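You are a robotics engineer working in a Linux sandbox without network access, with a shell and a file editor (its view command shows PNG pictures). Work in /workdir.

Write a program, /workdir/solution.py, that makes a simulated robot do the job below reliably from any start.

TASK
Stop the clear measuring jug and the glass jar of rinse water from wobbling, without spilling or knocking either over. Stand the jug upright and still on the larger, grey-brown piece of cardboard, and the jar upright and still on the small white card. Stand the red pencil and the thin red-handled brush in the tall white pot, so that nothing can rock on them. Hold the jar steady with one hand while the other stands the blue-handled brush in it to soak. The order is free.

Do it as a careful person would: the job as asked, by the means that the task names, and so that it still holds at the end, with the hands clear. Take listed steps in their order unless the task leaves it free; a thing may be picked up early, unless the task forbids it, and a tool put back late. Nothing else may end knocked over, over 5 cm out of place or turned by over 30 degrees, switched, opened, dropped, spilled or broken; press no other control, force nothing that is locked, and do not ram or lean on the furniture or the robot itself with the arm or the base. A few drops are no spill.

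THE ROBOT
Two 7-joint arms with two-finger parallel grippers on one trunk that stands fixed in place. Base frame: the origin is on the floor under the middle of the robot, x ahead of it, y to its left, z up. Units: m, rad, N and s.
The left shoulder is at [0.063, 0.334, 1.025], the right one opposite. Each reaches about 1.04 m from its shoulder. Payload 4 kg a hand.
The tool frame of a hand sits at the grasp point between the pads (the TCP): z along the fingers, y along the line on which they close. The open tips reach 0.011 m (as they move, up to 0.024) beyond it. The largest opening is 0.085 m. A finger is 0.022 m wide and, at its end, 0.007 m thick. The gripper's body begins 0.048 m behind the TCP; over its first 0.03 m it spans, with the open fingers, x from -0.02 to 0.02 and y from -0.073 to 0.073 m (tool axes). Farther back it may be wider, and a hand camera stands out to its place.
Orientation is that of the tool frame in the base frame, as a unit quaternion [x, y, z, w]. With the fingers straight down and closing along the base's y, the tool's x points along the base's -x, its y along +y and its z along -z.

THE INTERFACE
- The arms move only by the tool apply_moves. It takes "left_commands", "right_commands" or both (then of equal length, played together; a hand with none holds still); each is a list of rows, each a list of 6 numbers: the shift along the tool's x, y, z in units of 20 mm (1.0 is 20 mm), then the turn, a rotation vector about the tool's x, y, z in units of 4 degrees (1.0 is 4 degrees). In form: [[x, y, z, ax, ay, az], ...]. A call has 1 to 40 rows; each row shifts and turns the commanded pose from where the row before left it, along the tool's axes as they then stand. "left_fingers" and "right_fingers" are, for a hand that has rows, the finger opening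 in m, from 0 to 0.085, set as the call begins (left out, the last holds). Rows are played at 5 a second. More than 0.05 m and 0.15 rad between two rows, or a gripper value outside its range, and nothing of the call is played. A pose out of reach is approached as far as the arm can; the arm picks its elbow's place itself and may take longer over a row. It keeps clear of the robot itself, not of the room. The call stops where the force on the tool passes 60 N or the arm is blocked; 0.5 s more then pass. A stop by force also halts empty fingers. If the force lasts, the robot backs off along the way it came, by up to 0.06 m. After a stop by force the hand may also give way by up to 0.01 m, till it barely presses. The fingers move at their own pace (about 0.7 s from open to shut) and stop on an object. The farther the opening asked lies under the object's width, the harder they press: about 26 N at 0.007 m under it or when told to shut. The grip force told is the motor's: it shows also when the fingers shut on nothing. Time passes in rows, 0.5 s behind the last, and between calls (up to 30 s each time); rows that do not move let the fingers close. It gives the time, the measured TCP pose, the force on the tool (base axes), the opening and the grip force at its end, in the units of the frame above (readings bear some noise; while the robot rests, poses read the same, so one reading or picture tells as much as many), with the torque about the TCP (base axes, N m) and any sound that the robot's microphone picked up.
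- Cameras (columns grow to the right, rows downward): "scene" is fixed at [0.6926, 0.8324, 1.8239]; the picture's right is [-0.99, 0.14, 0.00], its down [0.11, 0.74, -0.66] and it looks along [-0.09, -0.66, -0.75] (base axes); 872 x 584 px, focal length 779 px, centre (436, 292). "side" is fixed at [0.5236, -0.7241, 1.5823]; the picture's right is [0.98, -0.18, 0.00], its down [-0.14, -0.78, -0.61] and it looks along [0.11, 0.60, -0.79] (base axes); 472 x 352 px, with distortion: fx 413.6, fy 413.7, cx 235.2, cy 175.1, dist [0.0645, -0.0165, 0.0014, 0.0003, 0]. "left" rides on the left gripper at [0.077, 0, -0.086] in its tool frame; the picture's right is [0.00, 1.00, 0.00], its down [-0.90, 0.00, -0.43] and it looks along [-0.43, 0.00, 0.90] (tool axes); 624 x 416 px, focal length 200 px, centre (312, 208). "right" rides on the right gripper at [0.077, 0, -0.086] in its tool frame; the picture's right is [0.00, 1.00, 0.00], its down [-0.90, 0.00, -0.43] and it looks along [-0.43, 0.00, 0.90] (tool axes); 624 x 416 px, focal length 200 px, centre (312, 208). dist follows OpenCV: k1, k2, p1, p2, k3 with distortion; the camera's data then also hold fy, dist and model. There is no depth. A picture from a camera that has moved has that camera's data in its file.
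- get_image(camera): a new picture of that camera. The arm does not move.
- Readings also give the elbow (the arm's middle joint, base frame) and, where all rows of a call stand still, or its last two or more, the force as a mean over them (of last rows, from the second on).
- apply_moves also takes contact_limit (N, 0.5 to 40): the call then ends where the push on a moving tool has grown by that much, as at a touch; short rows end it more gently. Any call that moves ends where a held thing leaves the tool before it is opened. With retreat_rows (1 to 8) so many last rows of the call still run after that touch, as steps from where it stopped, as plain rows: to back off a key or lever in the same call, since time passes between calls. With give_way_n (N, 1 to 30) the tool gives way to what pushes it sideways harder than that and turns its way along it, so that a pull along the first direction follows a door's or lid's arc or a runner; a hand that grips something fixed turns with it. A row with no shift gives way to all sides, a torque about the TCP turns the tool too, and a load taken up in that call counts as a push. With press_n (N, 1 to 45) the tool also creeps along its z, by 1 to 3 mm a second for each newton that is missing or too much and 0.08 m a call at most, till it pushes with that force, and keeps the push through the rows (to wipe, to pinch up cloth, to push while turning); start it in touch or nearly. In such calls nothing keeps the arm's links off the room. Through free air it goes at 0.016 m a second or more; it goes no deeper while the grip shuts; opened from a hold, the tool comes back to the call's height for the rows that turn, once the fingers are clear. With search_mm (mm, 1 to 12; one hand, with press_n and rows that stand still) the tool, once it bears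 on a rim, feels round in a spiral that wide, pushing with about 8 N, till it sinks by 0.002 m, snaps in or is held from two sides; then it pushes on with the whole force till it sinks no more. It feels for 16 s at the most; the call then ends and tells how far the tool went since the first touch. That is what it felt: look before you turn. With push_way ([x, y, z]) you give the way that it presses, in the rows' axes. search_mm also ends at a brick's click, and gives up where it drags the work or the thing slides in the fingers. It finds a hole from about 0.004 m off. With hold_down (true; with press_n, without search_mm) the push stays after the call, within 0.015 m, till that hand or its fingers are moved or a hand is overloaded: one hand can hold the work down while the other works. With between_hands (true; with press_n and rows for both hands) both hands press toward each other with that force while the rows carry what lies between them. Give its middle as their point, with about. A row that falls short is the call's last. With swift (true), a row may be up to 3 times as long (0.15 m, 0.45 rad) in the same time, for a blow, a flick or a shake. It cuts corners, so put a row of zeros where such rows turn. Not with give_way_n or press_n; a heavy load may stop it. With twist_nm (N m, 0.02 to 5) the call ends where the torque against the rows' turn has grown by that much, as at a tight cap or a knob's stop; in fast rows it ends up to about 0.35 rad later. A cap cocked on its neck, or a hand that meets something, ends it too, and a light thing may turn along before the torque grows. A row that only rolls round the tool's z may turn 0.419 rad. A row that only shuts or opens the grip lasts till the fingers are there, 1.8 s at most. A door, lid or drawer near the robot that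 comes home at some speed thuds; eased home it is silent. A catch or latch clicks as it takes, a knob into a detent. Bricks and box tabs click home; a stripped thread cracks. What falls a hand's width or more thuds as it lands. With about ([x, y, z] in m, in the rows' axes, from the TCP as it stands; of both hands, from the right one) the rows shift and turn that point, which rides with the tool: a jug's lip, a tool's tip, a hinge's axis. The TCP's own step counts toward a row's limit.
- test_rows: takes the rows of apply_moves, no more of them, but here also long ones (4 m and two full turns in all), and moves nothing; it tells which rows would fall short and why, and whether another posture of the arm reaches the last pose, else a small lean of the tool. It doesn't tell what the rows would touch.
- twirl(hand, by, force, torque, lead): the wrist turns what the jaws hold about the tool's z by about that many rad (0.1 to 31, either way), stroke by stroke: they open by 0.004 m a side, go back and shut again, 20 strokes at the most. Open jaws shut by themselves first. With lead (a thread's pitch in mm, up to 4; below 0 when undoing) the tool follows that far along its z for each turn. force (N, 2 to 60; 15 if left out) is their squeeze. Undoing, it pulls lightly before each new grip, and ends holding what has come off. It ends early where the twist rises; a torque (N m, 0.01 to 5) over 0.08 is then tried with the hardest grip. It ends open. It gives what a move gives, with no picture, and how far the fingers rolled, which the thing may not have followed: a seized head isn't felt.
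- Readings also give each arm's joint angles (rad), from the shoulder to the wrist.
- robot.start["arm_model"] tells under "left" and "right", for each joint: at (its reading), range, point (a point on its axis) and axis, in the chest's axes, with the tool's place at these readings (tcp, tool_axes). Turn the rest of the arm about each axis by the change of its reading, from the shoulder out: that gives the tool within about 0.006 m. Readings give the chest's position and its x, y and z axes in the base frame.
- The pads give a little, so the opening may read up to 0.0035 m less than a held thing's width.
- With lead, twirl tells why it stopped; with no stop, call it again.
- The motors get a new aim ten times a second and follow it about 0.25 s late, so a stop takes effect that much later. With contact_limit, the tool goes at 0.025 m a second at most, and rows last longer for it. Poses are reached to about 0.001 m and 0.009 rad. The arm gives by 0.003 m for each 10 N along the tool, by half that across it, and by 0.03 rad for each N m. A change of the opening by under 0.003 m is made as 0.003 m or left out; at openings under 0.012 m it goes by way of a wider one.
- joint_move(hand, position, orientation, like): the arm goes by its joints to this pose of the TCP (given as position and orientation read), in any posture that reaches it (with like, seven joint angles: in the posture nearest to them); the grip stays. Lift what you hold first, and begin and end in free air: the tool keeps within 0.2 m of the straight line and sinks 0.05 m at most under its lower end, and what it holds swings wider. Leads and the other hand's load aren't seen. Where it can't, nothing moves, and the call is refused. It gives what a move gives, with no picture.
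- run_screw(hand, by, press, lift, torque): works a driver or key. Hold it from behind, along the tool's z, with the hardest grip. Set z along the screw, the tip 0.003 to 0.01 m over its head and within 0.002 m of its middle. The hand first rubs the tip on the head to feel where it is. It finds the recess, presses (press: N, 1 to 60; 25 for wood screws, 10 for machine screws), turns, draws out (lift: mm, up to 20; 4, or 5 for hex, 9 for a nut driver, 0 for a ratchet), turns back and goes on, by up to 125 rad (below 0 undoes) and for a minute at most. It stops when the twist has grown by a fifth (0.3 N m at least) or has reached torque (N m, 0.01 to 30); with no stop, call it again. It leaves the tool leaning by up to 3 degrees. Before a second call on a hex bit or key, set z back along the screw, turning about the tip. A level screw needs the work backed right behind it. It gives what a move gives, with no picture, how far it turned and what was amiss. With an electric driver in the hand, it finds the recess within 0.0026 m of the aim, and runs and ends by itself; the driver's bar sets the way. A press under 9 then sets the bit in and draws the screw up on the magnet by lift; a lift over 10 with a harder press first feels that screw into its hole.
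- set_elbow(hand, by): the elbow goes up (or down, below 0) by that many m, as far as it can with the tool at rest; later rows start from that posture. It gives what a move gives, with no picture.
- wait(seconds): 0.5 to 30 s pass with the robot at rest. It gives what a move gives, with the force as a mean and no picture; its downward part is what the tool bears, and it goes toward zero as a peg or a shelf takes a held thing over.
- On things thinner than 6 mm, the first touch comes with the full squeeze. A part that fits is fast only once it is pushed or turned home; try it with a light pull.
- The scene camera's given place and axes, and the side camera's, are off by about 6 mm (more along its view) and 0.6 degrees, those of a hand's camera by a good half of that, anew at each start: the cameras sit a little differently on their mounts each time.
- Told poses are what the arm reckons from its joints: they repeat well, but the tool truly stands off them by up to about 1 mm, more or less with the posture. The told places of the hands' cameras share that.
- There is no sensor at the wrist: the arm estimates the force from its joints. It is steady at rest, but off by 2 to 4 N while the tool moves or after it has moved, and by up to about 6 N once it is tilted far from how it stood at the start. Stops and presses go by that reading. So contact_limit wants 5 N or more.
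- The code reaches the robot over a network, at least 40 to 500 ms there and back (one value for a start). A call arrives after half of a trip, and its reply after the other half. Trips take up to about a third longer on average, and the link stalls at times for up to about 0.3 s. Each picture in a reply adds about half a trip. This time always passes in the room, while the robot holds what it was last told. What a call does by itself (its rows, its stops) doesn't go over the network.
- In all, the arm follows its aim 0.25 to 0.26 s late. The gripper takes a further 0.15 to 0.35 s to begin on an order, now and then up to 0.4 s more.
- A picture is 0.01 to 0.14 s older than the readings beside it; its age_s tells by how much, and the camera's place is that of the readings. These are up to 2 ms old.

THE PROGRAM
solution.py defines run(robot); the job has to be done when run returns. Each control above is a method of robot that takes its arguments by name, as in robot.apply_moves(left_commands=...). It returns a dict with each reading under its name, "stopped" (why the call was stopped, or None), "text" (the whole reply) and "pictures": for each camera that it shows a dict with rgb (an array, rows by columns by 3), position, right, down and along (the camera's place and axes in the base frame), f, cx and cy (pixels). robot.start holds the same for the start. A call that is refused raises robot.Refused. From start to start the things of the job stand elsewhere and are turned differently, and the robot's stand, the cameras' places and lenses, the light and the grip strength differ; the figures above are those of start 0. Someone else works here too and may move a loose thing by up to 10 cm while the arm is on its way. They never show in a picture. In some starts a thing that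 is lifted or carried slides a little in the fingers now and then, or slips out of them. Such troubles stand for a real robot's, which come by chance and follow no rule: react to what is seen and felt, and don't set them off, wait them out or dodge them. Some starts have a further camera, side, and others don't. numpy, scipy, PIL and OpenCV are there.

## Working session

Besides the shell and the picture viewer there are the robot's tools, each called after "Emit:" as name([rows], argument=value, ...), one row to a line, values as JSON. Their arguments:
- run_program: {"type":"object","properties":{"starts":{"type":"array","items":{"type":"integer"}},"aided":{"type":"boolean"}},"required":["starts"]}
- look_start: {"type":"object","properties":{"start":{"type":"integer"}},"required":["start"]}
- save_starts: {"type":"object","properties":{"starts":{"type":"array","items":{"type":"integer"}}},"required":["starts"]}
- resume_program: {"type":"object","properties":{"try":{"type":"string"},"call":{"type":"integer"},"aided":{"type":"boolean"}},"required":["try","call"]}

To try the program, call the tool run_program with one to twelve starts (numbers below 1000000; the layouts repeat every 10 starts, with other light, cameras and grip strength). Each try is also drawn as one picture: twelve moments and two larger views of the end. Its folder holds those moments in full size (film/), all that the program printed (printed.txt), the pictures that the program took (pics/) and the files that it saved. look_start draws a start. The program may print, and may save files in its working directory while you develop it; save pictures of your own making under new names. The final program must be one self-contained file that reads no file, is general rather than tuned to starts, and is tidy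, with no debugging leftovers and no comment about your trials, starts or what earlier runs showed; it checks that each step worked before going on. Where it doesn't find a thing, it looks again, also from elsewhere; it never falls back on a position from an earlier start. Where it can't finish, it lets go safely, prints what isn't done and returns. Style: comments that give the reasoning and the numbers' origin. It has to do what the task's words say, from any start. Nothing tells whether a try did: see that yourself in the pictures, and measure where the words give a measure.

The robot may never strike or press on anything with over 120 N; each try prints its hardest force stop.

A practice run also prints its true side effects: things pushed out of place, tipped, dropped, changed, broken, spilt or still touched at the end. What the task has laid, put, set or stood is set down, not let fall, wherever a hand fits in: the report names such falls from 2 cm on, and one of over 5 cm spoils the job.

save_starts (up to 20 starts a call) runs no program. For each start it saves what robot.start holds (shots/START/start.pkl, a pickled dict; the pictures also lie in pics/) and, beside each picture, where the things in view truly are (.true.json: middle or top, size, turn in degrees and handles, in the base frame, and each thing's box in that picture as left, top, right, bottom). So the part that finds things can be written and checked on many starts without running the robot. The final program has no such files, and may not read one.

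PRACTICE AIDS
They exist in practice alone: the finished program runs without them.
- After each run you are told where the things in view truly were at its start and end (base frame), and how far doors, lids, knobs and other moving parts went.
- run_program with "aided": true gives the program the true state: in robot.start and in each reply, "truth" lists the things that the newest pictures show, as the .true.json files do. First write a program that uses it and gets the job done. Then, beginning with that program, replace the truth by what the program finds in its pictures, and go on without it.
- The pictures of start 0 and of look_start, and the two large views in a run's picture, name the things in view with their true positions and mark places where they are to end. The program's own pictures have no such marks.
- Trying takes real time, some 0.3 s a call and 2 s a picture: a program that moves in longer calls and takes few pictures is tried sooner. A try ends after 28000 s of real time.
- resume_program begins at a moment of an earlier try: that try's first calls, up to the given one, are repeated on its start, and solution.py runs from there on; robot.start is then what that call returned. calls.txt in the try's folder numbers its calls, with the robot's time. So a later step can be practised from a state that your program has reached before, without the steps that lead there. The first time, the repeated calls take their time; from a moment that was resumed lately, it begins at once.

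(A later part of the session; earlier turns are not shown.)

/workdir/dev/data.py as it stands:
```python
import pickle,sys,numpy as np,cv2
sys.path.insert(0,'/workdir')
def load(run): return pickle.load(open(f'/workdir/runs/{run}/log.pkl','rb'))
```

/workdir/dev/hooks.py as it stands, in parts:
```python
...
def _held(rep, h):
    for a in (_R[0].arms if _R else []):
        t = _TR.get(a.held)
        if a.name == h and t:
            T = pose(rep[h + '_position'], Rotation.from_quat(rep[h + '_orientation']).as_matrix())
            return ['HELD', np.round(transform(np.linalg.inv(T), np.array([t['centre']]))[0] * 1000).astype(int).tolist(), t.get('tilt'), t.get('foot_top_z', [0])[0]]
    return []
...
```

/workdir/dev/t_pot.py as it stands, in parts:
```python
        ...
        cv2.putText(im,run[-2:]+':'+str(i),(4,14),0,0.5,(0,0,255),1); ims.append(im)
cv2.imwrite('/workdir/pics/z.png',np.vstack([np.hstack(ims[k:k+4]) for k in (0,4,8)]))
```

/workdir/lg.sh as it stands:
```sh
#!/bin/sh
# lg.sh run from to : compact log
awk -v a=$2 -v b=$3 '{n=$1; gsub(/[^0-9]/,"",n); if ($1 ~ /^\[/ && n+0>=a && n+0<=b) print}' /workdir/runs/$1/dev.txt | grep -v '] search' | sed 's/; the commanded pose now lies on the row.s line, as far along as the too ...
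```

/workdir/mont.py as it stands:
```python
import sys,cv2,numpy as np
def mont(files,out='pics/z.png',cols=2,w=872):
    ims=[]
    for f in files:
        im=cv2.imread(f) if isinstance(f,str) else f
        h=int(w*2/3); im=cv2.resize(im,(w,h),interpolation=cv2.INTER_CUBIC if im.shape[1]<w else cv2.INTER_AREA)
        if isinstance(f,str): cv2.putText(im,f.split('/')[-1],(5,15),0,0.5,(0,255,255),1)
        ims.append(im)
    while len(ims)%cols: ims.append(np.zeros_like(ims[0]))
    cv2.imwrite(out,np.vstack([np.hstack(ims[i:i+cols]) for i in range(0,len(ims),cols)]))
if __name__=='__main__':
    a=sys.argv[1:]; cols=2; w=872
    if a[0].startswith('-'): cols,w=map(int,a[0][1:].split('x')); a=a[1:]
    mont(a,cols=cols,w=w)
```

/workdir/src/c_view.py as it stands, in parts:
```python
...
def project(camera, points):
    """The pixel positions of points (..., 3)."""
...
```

```bash
cd /workdir/dev; cat > t_crop.py <<'E'
from lib import *
import json
from mont import mont
def crop(pic,c,r=0.085,size=300):
    p=project(pic,np.array([c]))[0]; d=np.linalg.norm(np.array(pic['position'])-c); h=int(r/d*pic['f'])
    im=cv2.copyMakeBorder(pic['rgb'],200,200,200,200,cv2.BORDER_CONSTANT)
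    x,y=int(p[0])+200,int(p[1])+200
    return cv2.resize(im[y-h:y+h,x-h:x+h,::-1],(size,size),interpolation=cv2.INTER_CUBIC)
def lp(f):
    d={k:(np.array(v) if isinstance(v,list) else v) for k,v in json.load(open(f.replace('.png','.json'))).items()}
    d['rgb']=cv2.imread(f)[...,::-1].copy(); return d
def tile(ims,cols,out='/workdir/pics/z.png'):
    while len(ims)%cols: ims.append(np.zeros_like(ims[0]))
    cv2.imwrite(out,np.vstack([np.hstack(ims[i:i+cols]) for i in range(0,len(ims),cols)]))
if __name__=='__main__':
    ims=[]
    for n in (129,131,236,240,255,257,263,304,312,314):
        im=crop(lp(f'/workdir/runs/014_start104/pics/{n}_right.png'),np.array([.424,-.29,.895]),size=280); cv2.putText(im,str(n),(4,14),0,.5,(0,0,255),1); ims.append(im)
    D=load('015_start103')
    for i in (29,30,31,46,47,64,65,66,67,68):
        im=crop(D['log'][i]['pic'],np.array([.502,-.258,.895]),size=280); cv2.putText(im,str(i),(4,14),0,.5,(0,0,255),1); ims.append(im)
    tile(ims,5)
E
python3 t_crop.py
```

```text
(no output)
```

View /workdir/pics/z.png

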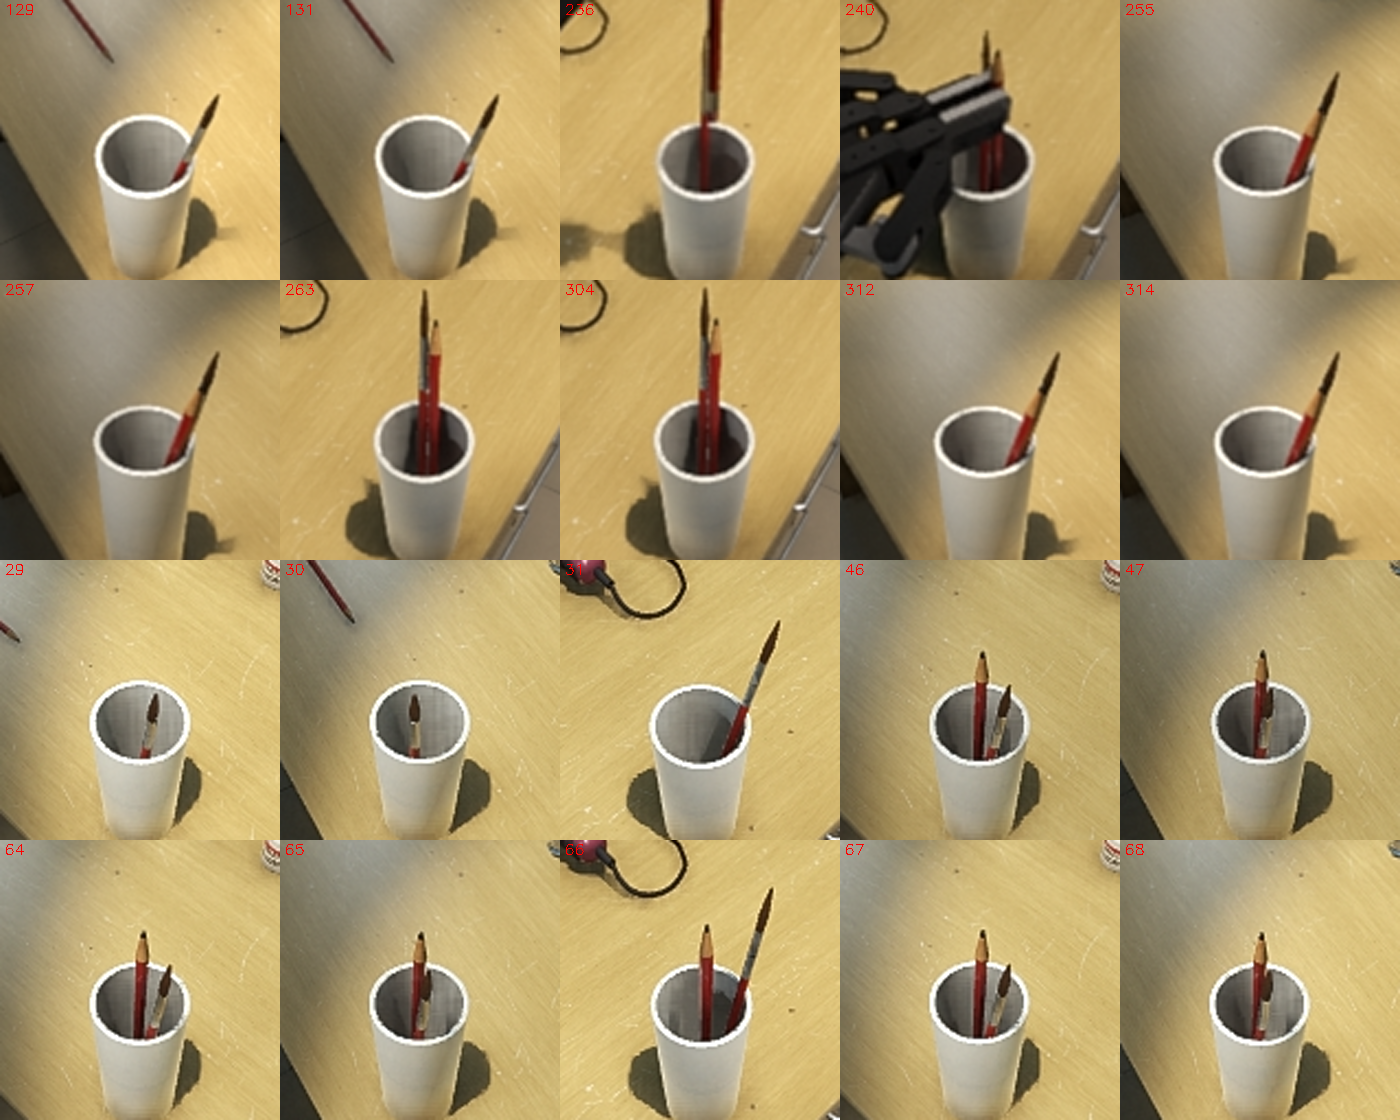

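```bash
cd /workdir; ls runs/014_start109/pics | grep png | tr '\n' ' '; echo; awk '{printf "%s:%s:%s ", $1,$2,substr($4,1,1)}' runs/014_start109/calls.txt | cut -c1-2600
```

```text
000_left.png 000_right.png 000_scene.png 000_side.png 010_left.png 012_left.png 015_left.png 017_left.png 021_right.png 024_right.png 026_right.png 029_right.png 033_left.png 035_left.png 042_left.png 045_left.png 047_left.png 050_left.png 058_left.png 062_left.png 068_right.png 070_right.png 075_right.png 078_right.png 089_left.png 091_left.png 093_left.png 096_left.png 099_right.png 102_right.png 104_right.png 106_right.png 110_left.png 125_left.png 127_left.png 129_left.png 131_left.png 135_right.png 137_right.png 139_right.png 141_right.png 146_right.png 148_right.png 152_right.png 155_right.png 163_left.png 166_left.png 168_left.png 170_left.png 173_right.png 175_right.png 178_right.png 180_right.png 184_left.png 195_right.png 199_right.png 212_right.png 214_right.png 218_right.png 220_right.png 225_right.png 227_right.png 229_right.png 235_right.png 238_right.png 241_right.png 254_left.png 258_left.png 270_right.png 272_right.png 279_right.png 290_left.png 292_left.png 294_left.png 312_right.png 314_right.png 318_left.png 321_left.png 326_right.png 328_right.png 332_right.png 336_right.png 
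1:3.3:j 2:6.7:j 3:9.8:j 4:12.9:j 5:15.9:j 6:18.5:j 7:18.8:g 8:22.1:j 9:22.3:g 10:25.3:j 11:25.6:g 12:28.1:j 13:28.3:g 14:31.5:j 15:34.2:j 16:34.5:g 17:37.8:j 18:38.1:g 19:40.9:j 20:41.1:g 21:43.5:j 22:43.7:g 23:47.0:j 24:71.8:j 25:72.1:g 26:75.8:a 27:76.1:g 28:79.0:a 29:81.8:a 30:84.5:a 31:86.9:a 32:87.1:g 33:90.1:a 34:90.4:g 35:93.7:a 36:93.9:g 37:97.2:a 38:97.5:g 39:103.0:a 40:105.4:a 41:107.8:a 42:110.6:a 43:113.8:j 44:114.0:g 45:117.7:j 46:121.0:j 47:121.2:g 48:125.8:j 49:129.7:j 50:134.6:j 51:134.9:g 52:139.3:a 53:139.6:g 54:143.2:a 55:145.8:a 56:148.1:a 57:148.3:g 58:152.8:a 59:153.0:g 60:155.1:a 61:157.5:a 62:159.8:a 63:161.8:a 64:163.7:a 65:166.7:j 66:169.5:j 67:171.7:j 68:172.0:g 69:175.7:j 70:175.9:g 71:178.5:j 72:178.8:g 73:181.5:j 74:181.8:g 75:185.0:j 76:187.3:j 77:187.6:g 78:191.3:j 79:191.5:g 80:194.1:j 81:194.4:g 82:197.2:j 83:197.5:g 84:200.6:j 85:221.7:j 86:222.0:g 87:225.4:a 88:228.4:a 89:231.9:a 90:233.1:a 91:235.6:a 92:237.6:a 93:240.0:a 94:242.4:a 95:245.1:a 96:247.1:a 97:250.7:j 98:253.9:j 99:254.1:g 100:257.5:j 101:257.7:g 102:260.8:j 103:261.0:g 104:263.5:j 105:263.7:g 106:267.3:j 107:270.4:j 108:270.6:g 109:273.8:j 110:274.0:g 111:277.4:j 112:277.7:g 113:280.1:j 114:280.4:g 115:284.0:j 116:307.0:j 117:307.3:g 118:311.5:a 119:311.8:g 120:315.2:a 121:317.7:a 122:320.1:a 123:320.4:g 124:325.3:a 125:325.6:g 126:328.0:a 127:330.3:a 128:332.6:a 129:334.6:a 130:336.6:a 131:339.7:j 132:342.0:j 133:342.3:g 134:345.7:j 135:346.0:g 136:349.0:j 137:349.3:g 138:351.8:j 139:352.0:g 140:355.1:j 141:357.5:j 142:357.8:g 143:361.2:j 144:361.4:g 145:364.5:j 146:364.8:g 147:367.3:j 148:367.5:g 149:370.7:j 150:393.8:j 151:394.1:g 152:397.5:a 153:400.5:a 154:404.1:a 155:405.2:a 156:407.8:a 157:410.3:a 158:415.4:j 159:418.9:j 160:421.8:j 161:422.0:g 162:423.7:a 163:427.1:a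 164:430.6:a 165:430.9:g 166:436.5:a 167:438.9:a 168:441.1:a 169:443.7:a 170:446.6:j 171:450.5:j 172:454.2:j 173:457.8:j 174:461.4:j 175:465.0:j 176:465.2:g 177:468.0:j 178:468.3:g 179:471.9:j 180:475.0:j 181:479.8:j 182:480.0:g 183:484.3:a 184:484.6:g 185:488.2:a 186:490.8:a 187:493.1:a 188:493.4:g 189:497.4:a 190:497.7:g 191:500.1:a 192:500.3:g 193:506.6:a 194:509.0:a 195:511.4:a 196:513.3:a 197:515.7:j 198:515.9:g 199:520.1:j 200:520.3:g 201:524.5:j 202:529.1:j 203:529.3:g 204:532.5:a 205:535.4:a 206:539.0:a 207:540.1:a 208:542.7:a 209:545.3:a 210:548.6:j 211:553.1:j 212:554.4:j 213:558.2:j 214:561.9:j 215:562.2:g 216:563.8:a 217:567.1:a 218:570.8:a 219:571.0:g 220:576.4:a 221:578.8:a 222:580.7:a 223:583.6:a 224:587.4:j 225:591.1:j 226:594.8:j 227:598.2:j 228:601.8:j 229:605.3:j 2
```

```bash
cd /workdir; P=runs/014_start109/pics; python3 mont.py -3x480 $P/070_right.png $P/075_right.png $P/078_right.png $P/148_right.png $P/152_right.png $P/155_right.png $P/229_right.png $P/235_right.png $P/241_right.png; for n in 070 075 078 148 152 155 229 235 238 241; do cut -c1-45 $P/${n}_right.json; echo; done
```

```text
{"position": [0.6318, -0.1796, 0.9781], "righ

{"position": [0.6478, -0.1787, 0.9505], "righ

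{"position": [0.6166, -0.0554, 0.9512], "righ

{"position": [0.6009, -0.0544, 0.9775], "righ

{"position": [0.6134, -0.0449, 0.9506], "righ

{"position": [0.7172, -0.0143, 0.9519], "righ

{"position": [0.8222, -0.0438, 0.9498], "righ

{"position": [0.6944, -0.1231, 1.1015], "righ

{"position": [0.7718, -0.1819, 1.1006], "righ

{"position": [0.4993, -0.1718, 0.925], "right
```

View /workdir/pics/z.png

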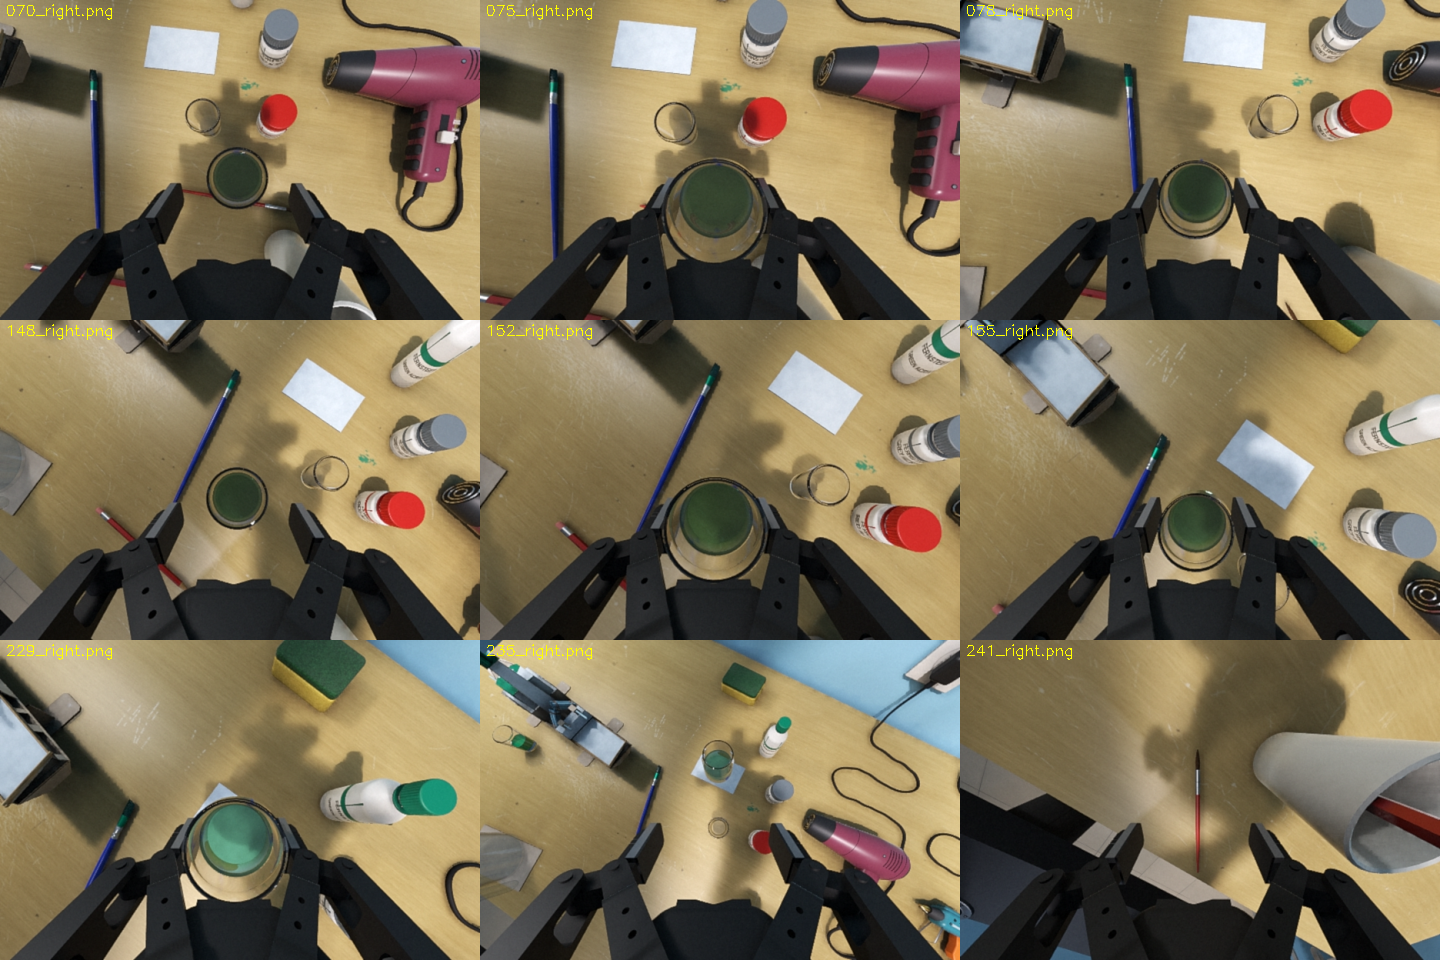

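```bash
cd /workdir; grep -n -v "s joint_move$\|s apply_moves$\|s get_image$" runs/014_start101/calls.txt | head; awk '{printf "%s:%d%s ", $1,$2,substr($4,1,1)}' runs/014_start101/calls.txt | cut -c500-2400; echo; ./lg.sh 015_start101 60 125 130 | grep -v "] view\|spot"; cat dev/fake.py
```

```text
5g 70:168j 71:173j 72:177j 73:178g 74:181a 75:183a 76:187a 77:188a 78:190a 79:192a 80:197j 81:200j 82:203j 83:206j 84:209j 85:213j 86:213g 87:214a 88:217a 89:221a 90:221g 91:226a 92:228a 93:230a 94:233a 95:236j 96:239j 97:242j 98:244j 99:246j 100:249j 101:252j 102:252g 103:253j 104:253g 105:256j 106:259j 107:263j 108:266j 109:269j 110:271j 111:271g 112:275a 113:277a 114:281a 115:282a 116:284a 117:287a 118:291j 119:295j 120:299j 121:301j 122:305j 123:308j 124:308g 125:309a 126:313a 127:316a 128:316g 129:321a 130:324a 131:325a 132:328a 133:331j 134:335j 135:337j 136:340j 137:342j 138:345j 139:348j 140:348g 141:349j 142:349g 143:353j 144:356j 145:365j 146:365g 147:368a 148:371a 149:374a 150:375a 151:378a 152:380a 153:386j 154:388j 155:391j 156:393j 157:395a 158:399a 159:401a 160:403a 161:406a 162:408a 163:411j 164:414j 165:414g 166:417j 167:417g 168:420j 169:420g 170:422j 171:422g 172:425j 173:427j 174:427g 175:431j 176:431g 177:434j 178:434g 179:436j 180:437g 181:440j 182:460j 183:463j 184:463g 185:464j 186:464g 187:467j 188:470j 189:473j 190:476j 191:476g 192:477j 193:477g 194:480j 195:483j 196:493j 197:496j 198:499j 199:499g 200:503a 201:506a 202:509a 203:510a 204:513a 205:515a 206:521j 207:524j 208:528j 209:531j 210:535j 211:535g 212:539j 213:539g 214:542a 215:542g 216:545a 217:547a 218:548a 219:552a 220:553a 221:558a 222:560a 223:562a 224:565a 225:567a 226:569a 227:572j 228:575j 229:578j 230:580j 231:583j 232:586j 233:586g 234:590j 235:590g 236:594j 237:597j 238:597g 239:601j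 240:604j 241:604g 242:608j 243:612j 244:615j 245:618j 246:621j 247:621g 248:622j 249:622g 250:625j 251:628j 252:632j 253:632g 254:635j 255:635g 256:639j 

[60] apply r t=144  732,-45,837 F -4,-1,-2 w 0.0636  HELD [-10,0,11] 0 0.78
[61] best_pose jar [22] 0.67 [0.03,0.01,1.0] z 0.78 err [1.6,-0.7] tilt 0
[62] apply r t=150 lim 732,-46,808 F -5,-0,-2 w 0.0636 TOUCH HELD [-10,0,11] 0 0.751
[63] apply r t=153  732,-46,808 F -4,-0,0 w 0.0848 
[64] apply r t=155  703,-56,925 F -3,0,0 w 0.0848 
[65] apply r t=157  703,-56,924 F -2,0,0 w 0.0848 
[65] choose right 96 0.0s (0.03,'az',30,'pitch',70,[0.3,0.6,-0.1,1.2,0.0,1.0,0.1])
[66] joint r t=159  650,-94,1018 F -3,-1,-0 w 0.0848 q 3,6,-1,12,0,10,1 
[67] choose right 96 0.0s (0.09,'az',75,'pitch',70,[0.0,0.9,-0.4,0.7,-0.0,1.4,1.1])
[68] joint r t=163  708,-138,1017 F -3,-1,-0 w 0.0848 q 0,9,-4,7,-0,14,11 
[70] joint r t=166  360,-560,1140 F -2,-1,-2 w 0.0848 q -5,0,3,16,-2,14,8 
[70] choose left 18 0.1s (0.81,'az',-120,'pitch',0,[0.7,1.2,0.3,0.8,1.3,-1.6,-1.2])
[70] choose right 96 0.0s (0.14,'az',-45,'pitch',50,[-0.7,-0.4,-1.3,2.0,0.4,1.1,-1.5])
[70] choose left 18 0.1s (1.1,'az',-75,'pitch',14,[0.3,1.0,-1.1,1.6,-0.3,-0.3,1.2])
[70] choose right 96 0.0s (0.16,'az',45,'pitch',50,[0.7,-0.4,1.4,2.0,-0.3,1.2,1.6])
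[70] choose left 18 0.1s (1.36,'az',-60,'pitch',14,[0.9,0.7,-0.2,1.6,-0.1,-0.5,0.2])
[70] choose right 96 0.0s (0.12,'az',45,'pitch',50,[0.7,-0.4,1.4,2.0,-0.3,1.2,1.6])
[70] choose right 18 0.1s (0.99,'az',75,'pitch',8,[-1.5,1.4,-1.6,1.9,-0.0,0.9,1.5])
[70] choose left 96 0.0s (0.15,'az',-45,'pitch',50,[1.0,0.4,-0.4,1.5,0.7,0.7,-0.9])
[70] choose right 18 0.1s (0.77,'az',90,'pitch',0,[-1.3,1.4,-1.4,1.6,-0.3,1.4,1.8])
[70] choose left 96 0.0s (0.28,'az',-45,'pitch',50,[1.0,0.4,-0.4,1.5,0.7,0.7,-0.9])
[70] choose right 18 0.1s (1.49,'az',120,'pitch',14,[-0.9,1.2,-1.2,1.3,-0.2,1.8,1.9])
[70] choose left 96 0.0s (0.21,'az',-120,'pitch',35,[0.3,1.1,-0.8,0.6,-0.3,1.4,1.5])
[70] choose right 18 0.1s (1.19,'az',-105,'pitch',8,[1.1,1.2,1.3,1.5,0.3,1.6,-1.8])
[70] choose left 96 0.0s (0.15,'az',-45,'pitch',50,[1.0,0.4,-0.4,1.5,0.7,0.7,-0.9])
[70] choose right 18 0.1s (1.18,'az',-75,'pitch',14,[0.9,0.5,0.3,2.0,-2.1,-1.5,0.7])
[70] choose left 96 0.0s (0.35,'az',-120,'pitch',35,[0.3,1.1,-0.8,0.6,-0.3,1.4,1.5])
[70] choose right 18 0.0s (1.42,'az',-60,'pitch',14,[0.9,0.4,0.2,2.2,-1.9,-1.4,0.6])
[70] choose left 96 0.0s (0.21,'az',-120,'pitch',35,[0.3,1.1,-0.8,0.6,-0.3,1.4,1.5])
[70] choose right 21 0.0s (0.13,'az',-90,'pitch',90,[0.3,0.9,0.4,1.3,-0.3,1.1,-1.4])
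[71] joint r t=172  547,-471,1019 F -3,-1,2 w 0.0848 q -1,4,4,14,-2,12,-3 
[72] joint r t=176  644,-283,839 F -2,-2,0 w 0.0848 q 3,9,4,13,-3,11,-14 
[74] apply r t=179  643,-283,839 F -2,-2,0 w 0.0263 
[75] apply r t=181 lim 638,-281,785 F -3,-1,-0 w 0.0263 
[76] apply r t=185 lim 641,-281,775 F -2,0,1 w 0.0263 TOUCH
[77] apply r t=186  640,-281,776 F -2,-0,0 w 0.0263 
[78] apply r t=188  640,-281,776 F -2,-0,-0 w 0.0053 
[79] apply r t=190  640,-281,840 F -3,-2,1 w 0.0053  HELD [-47,2,23] 0 0.815
[79] choose right 18 0.1s (1.01,'az',75,'pitch',8,[-1.5,1.4,-1.6,1.9,-0.0,1.0,1.5])
[79] choose left 96 0.0s (0.15,'az',-45,'pitch',50,[1.0,0.4,-0.4,1.5,0.7,0.7,-0.9])
[79] choose right 18 0.1s (0.8,'az',90,'pitch',0,[-1.3,1.4,-1.4,1.6,-0.3,1.4,1.8])
[79] choose left 96 0.0s (0.28,'az',-45,'pitch',50,[1.0,0.4,-0.4,1.5,0.7,0.7,-0.9])
[79] choose right 18 0.1s (1.52,'az',120,'pitch',14,[-0.9,1.2,-1.2,1.3,-0.2,1.8,1.9])
[79] choose left 96 0.0s (0.21,'az',-120,'pitch',35,[0.3,1.1,-0.8,0.6,-0.3,1.4,1.5])
[79] choose right 18 0.1s (1.16,'az',-105,'pitch',8,[1.1,1.2,1.3,1.5,0.3,1.6,-1.8])
[79] choose left 96 0.0s (0.15,'az',-45,'pitch',50,[1.0,0.4,-0.4,1.5,0.7,0.7,-0.9])
[79] choose right 18 0.1s (1.18,'az',-75,'pitch',14,[0.9,0.5,0.3,2.0,-2.1,-1.5,0.7])
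[79] choose left 96 0.0s (0.35,'az',-120,'pitch',35,[0.3,1.1,-0.8,0.6,-0.3,1.4,1.5])
[79] choose right 18 0.0s (1.43,'az',-60,'pitch',14,[0.9,0.4,0.2,2.2,-1.9,-1.4,0.6])
[79] choose left 96 0.0s (0.21,'az',-120,'pitch',35,[0.3,1.1,-0.8,0.6,-0.3,1.4,1.5])
[80] joint r t=195  544,-228,864 F -3,-2,0 w 0.0053 q -3,9,-3,13,-4,13,-6  HELD [-48,0,23] 40 0.815
[81] joint r t=198  485,-255,1072 F -4,-2,1 w 0.0053 q -9,10,-10,14,-4,15,2  HELD [-47,1,22] 73 1.053
[82] joint r t=201  470,-308,1058 F -4,-1,1 w 0.0053 q -11,12,-12,15,-4,15,10  HELD [-47,-1,22] 82 0.966
[83] joint r t=204  447,-361,1064 F -3,-2,1 w 0.0053 q -13,14,-14,16,-3,14,18  HELD [-47,-1,22] 90 0.923
[83] choose left 96 0.0s (0.28,'az',-45,'pitch',50,[1.0,0.4,-0.4,1.5,0.7,0.7,-0.9])
[84] joint l t=208  552,261,1097 F -1,2,-1 w 0.0851 q 3,2,0,16,3,11,-1 
[85] joint l t=211  338,-231,1078 F -1,0,-1 w 0.0851 q 10,4,-3,15,7,7,-9 
[86] best_pose thin brush [26] 0.83 [0.0,0.0,1.0] z 0.921 err [1.0,-0.1,-1.6] tilt 90
[87] apply r t=212  444,-362,1063 F -3,-1,1 w 0.0053  HELD [-47,-1,22] 90 0.922
[88] apply r t=215 lim 444,-362,1003 F -4,-2,2 w 0.0053  HELD [-47,0,22] 90 0.862
[89] apply r t=219 lim 444,-362,935 F -5,-3,1 w 0.0053  HELD [-47,-1,23] 90 0.794
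[91] apply r t=224 lim 444,-362,896 F -4,-1,3 w 0.0053 TOUCH HELD [-47,-1,23] 90 0.755
[92] apply r t=226  444,-362,896 F -4,-2,2 w 0.026 
[93] apply r t=228  444,-422,896 F -6,0,3 w 0.026 
[94] apply r t=231  444,-422,896 F -6,0,3 w 0.0851 
[95] joint l t=234  552,262,1097 F -1,1,-0 w 0.0851 q 3,2,-0,16,3,10,-1 
[96] joint l t=237  360,560,1140 F -2,0,2 w 0.0851 q -4,-0,4,16,-2,14,8 
[97] joint r t=239  423,-417,917 F -5,-3,1 w 0.0851 q -11,11,-8,14,-1,16,16 
[98] joint r t=242  412,-492,964 F -1,-3,0 w 0.0851 q -8,6,-2,15,-2,15,12 
[99] joint r t=244  360,-560,1139 F -2,-0,-1 w 0.0851 q -5,-0,3,16,-2,14,8 
[99] choose right 96 0.1s (0.66,'az',60,'pitch',35,[-1.9,1.0,-1.3,1.9,0.0,1.1,1.7])
[100] joint r t=247  347,-540,928 F -3,-2,1 w 0.0851 q -12,5,-4,17,-1,12,13 
[101] joint r t=250  352,-500,949 F -3,-2,-0 w 0.0851 q -19,10,-13,19,0,11,18 
[102] choose right 96 0.1s (0.09,'az',60,'pitch',35,[-1.9,1.0,-1.3,1.9,0.0,1.1,1.7])
[103] joint r t=251  352,-501,948 F -3,-2,0 w 0.0851 q -19,10,-13,19,0,11,18 
[104] best_pose thin brush [28,29] 0.44 [-0.02,-0.25,0.97] z 0.757 err [3.2,2.0,1.1] tilt 101
[105] joint r t=254  346,-541,926 F -4,-2,-1 w 0.0851 q -11,5,-4,17,-1,12,13 
[106] joint r t=257  360,-561,1140 F -1,-1,0 w 0.0851 q -5,0,3,16,-2,14,8 
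[106] choose left 18 0.1s (1.14,'az',-120,'pitch',0,[0.7,1.1,0.3,0.9,1.3,-1.6,-1.1])
[106] choose right 96 0.0s (0.14,'az',-45,'pitch',50,[-0.7,-0.4,-1.3,2.0,0.4,1.1,-1.5])
[106] choose left 18 0.1s (1.21,'az',-75,'pitch',14,[0.3,1.0,-1.1,1.5,-0.3,-0.3,1.2])
[106] choose right 96 0.1s (0.16,'az',45,'pitch',50,[0.7,-0.4,1.4,2.0,-0.3,1.2,1.6])
[106] choose left 18 0.1s (1.54,'az',-60,'pitch',14,[0.6,0.9,-0.8,1.6,-0.4,-0.6,0.9])
[106] choose right 96 0.1s (0.12,'az',45,'pitch',50,[0.7,-0.4,1.4,2.0,-0.3,1.2,1.6])
[106] choose right 18 0.1s (1.46,'az',75,'pitch',8,[-1.5,1.4,-1.6,1.8,-0.0,1.0,1.5])
[106] choose left 96 0.0s (0.14,'az',-45,'pitch',50,[1.0,0.4,-0.4,1.5,0.7,0.7,-0.9])
[106] choose right 18 0.1s (1.5,'az',105,'pitch',8,[-1.1,1.2,-1.3,1.4,-0.3,1.6,1.8])
[106] choose left 96 0.0s (0.36,'az',-120,'pitch',35,[0.3,1.1,-0.8,0.6,-0.3,1.4,1.5])
[106] choose right 18 0.1s (2.24,'az',120,'pitch',14,[-0.9,1.2,-1.2,1.3,-0.2,1.8,1.9])
[106] choose left 96 0.0s (0.23,'az',-120,'pitch',35,[0.3,1.1,-0.8,0.6,-0.3,1.4,1.5])
[106] choose right 18 0.1s (1.33,'az',-105,'pitch',8,[1.1,1.2,1.3,1.5,0.3,1.6,-1.8])
[106] choose left 96 0.0s (0.15,'az',-45,'pitch',50,[1.0,0.4,-0.4,1.5,0.7,0.7,-0.9])
[106] choose right 18 0.1s (1.29,'az',-75,'pitch',14,[0.9,0.5,0.3,2.0,-2.1,-1.5,0.7])
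[106] choose left 96 0.0s (0.36,'az',-120,'pitch',35,[0.3,1.1,-0.8,0.6,-0.3,1.4,1.5])
[106] choose right 18 0.0s (1.6,'az',-60,'pitch',14,[0.9,0.4,0.2,2.2,-1.9,-1.4,0.6])
[106] choose left 96 0.0s (0.23,'az',-120,'pitch',35,[0.3,1.1,-0.8,0.6,-0.3,1.4,1.5])
[106] choose left 19 0.0s (0.09,'az',-90,'pitch',90,[0.7,1.0,-0.3,1.1,0.2,1.2,0.6])
[106] choose right 19 0.0s (0.15,'az',-90,'pitch',90,[0.7,0.7,0.4,1.6,-0.3,0.9,-1.7])
[107] joint l t=262  502,-109,839 F -2,1,-0 w 0.0851 q 7,10,-3,11,2,12,7 
[109] apply l t=266  503,-109,840 F -2,1,-0 w 0.0263 
[110] apply l t=268 lim 504,-108,784 F -2,-1,1 w 0.0263 
[111] apply l t=272 lim 504,-108,775 F -4,-0,2 w 0.0263 TOUCH
[112] apply l t=273  504,-109,776 F -3,-1,1 w 0.0263 
[113] apply l t=275  504,-109,776 F -4,-0,1 w 0.0067 
[114] apply l t=277  504,-108,840 F -1,1,-1 w 0.0 the held thing left the tool; the commanded pose is now the measured one HELD [-
[114] PRINT Setback: the left hand has been stopped (the held thing left the tool; the commanded pose is now the measured one).
[115] apply l t=279  504,-108,840 F -1,1,-1 w 0.026 
[116] apply l t=282  503,-108,961 F -2,1,-0 w 0.026 
[117] apply l t=284  503,-108,961 F -2,1,-0 w 0.0851 
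[118] apply l t=286  503,-108,961 F -2,1,-0 w 0.0851 
[119] joint l t=290  360,560,1140 F -2,1,0 w 0.0851 q -4,-0,4,16,-2,14,8 
[120] joint l t=292  382,432,1120 F -1,0,-0 w 0.0851 q -1,-1,2,18,-1,12,4 
[122] joint l t=295  461,162,1060 F 0,0,2 w 0.0851 q 3,2,-2,16,1,12,-5 
[124] joint l t=298  722,162,1060 F -1,1,-0 w 0.0851 q 3,6,1,10,1,11,-3 
# kinematic stand-in: fake.py [-v] [-m seed] layouts...
from t_all import *
import traceback
VERB='-v' in sys.argv
class Kin:
    class Refused(Exception): pass
    def __init__(s,start): s.start=start; s.calls=0; s.t=0
    def rep(s,arm,q,w,stopped=None):
        T=arm.forward(q[None])[0][0]; n=arm.name; s.calls+=1
        return {n+'_position':T[:3,3].tolist(),n+'_orientation':Rotation.from_matrix(T[:3,:3]).as_quat().tolist(),n+'_joint angles':q.tolist(),n+'_width':w,'stopped':stopped}
    def joint_move(s,hand,like,**k):
        arm=s.room.arms[hand=='right']; s.t+=2+2*np.abs(arm.joints-like).max(); return s.rep(arm,np.array(like),arm.opening)
    def apply_moves(s,contact_limit=None,**k):
        arm=s.room.arms['right_commands' in k]; rows=np.array(k[arm.name+'_commands']); w=k.get(arm.name+'_fingers',arm.opening); s.t+=1+len(rows)/5
        assert np.linalg.norm(rows[:,:3],axis=1).max()*.02<.05 and np.linalg.norm(rows[:,3:],axis=1).max()*4<8.5
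        if w==0: w=0.063 if arm.opening>.07 else .005
        T=arm.pose; q=arm.joints[None]
        for r in rows:
            T=T@pose(r[:3]*.02,Rotation.from_rotvec(r[3:]*4,degrees=True).as_matrix()); q=arm.solve(T[None],q,4)[0]
            low=T[2,3]+T[2,2]*finger_reach(w)
            if arm.held: low=min(low,transform(T@arm.hold,arm.held.body)[:,2].min())
            if contact_limit and low<s.room.table: return s.rep(arm,q[0],w,'touch')
        return s.rep(arm,q[0],w)
def trial(lay,seed=None):
    R=pickle.load(open(f'cache/room{lay}.pkl','rb')); rob=Kin(R['start']); job=Job(rob); room=rob.room=job.room; log=[]
    room.table=R['table']; room.clutter=R['clutter']
    for n,p in R['places'].items(): room.put(KN[n],p)
    if seed is not None:
        rng=np.random.default_rng(seed*10+lay)
        for _ in range(500):
            k=THINGS[(seed) % 8]; p=R['places'][k.name].copy(); p[:2]+=heading(rng.uniform(0,360))[:2]*rng.uniform(.04,.1); p[4:]=0
            if k not in (POT,JAR): p[3]+=rng.uniform(-20,20)
            pts=transform(k.pose(p),k.body)[:,:2]; others=np.vstack([room.clutter]+[room.points(o) for o in room.poses if o is not k and not (o in HOMES and k in BASES)])[:,:2]
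            if cKDTree(others).query(pts)[0].min()>.008 and pts[:,0].min()>R['places']['pencil'][0]-.125: room.put(k,p); log.append(f'<{k.name} {np.round(p[:2],2)}>'); break
    room.look=lambda arm: type('V',(),{'unmasked':lambda s:None})()
    room.spot=lambda *a: True
    def home(stick,views):
        T=room.poses[stick].copy(); m=MOUTHS[HOMES[stick]]; c=room.poses[HOMES[stick]][:3,3]; w=heading(bearing(T[:,0])+1e-3)
        T[:3,3]=c-w*.022+UP*m.floor; T[:3,0]=unit(c+w*.022+UP*m.height-T[:3,3]); room.poses[stick]=T; return True
    room.spot_at_home=home
    def survey():
        room.surveys+=1
        if room.surveys>int(os.environ.get("SV",3)): raise KeyboardInterrupt
        room.park()
    room.survey=survey
    Kind.in_hand=lambda s,v,tool,hold:(hold,1)
    def desc(p): return f"{p.arm.name[0].upper()}{p.cost:.1f}@{bearing(p.path[-1][:3,2]+p.path[-1][:3,0]):.0f}/{np.degrees(np.arcsin(-np.clip(p.path[-1][2,2],-1,1))):.0f}"
    op=room.plan
    def plan(what,*a,**k):
        p=op(what,*a,**k)
        if what!='look' and (VERB or p.cost>1): log.append(what.replace('the ','')+':'+desc(p))
        return p
    room.plan=plan; opi=job.plan_insertion
    def pi(arm,stick,hold):
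        r=opi(arm,stick,hold)
        if arm.held and r and (VERB or r.cost>2): log.append(f'in {stick.name} {r.cost:.1f}:'+' '.join(desc(p) for p in (r.plan,r.steady) if p))
        return r
    job.plan_insertion=pi
    import lib; lib.print=lambda *a:log.append('!!'+a[0])
    t=time.process_time()
    try: job.work()
    except KeyboardInterrupt: pass
    finally: del lib.print
    print(lay,seed,'OK' if all(map(job.done,GOALS)) else 'FAIL',f'{rob.t:.0f}s cpu{time.process_time()-t:.0f}',' | '.join(log),flush=True)
if __name__=='__main__':
    import lib
    a=[x for x in sys.argv[1:] if x!='-v']; seeds=[None]
    if a[0]=='-m': seeds=eval(a[1]); a=a[2:]
    for seed in seeds:
        for lay in a: trial(int(lay),seed)
```

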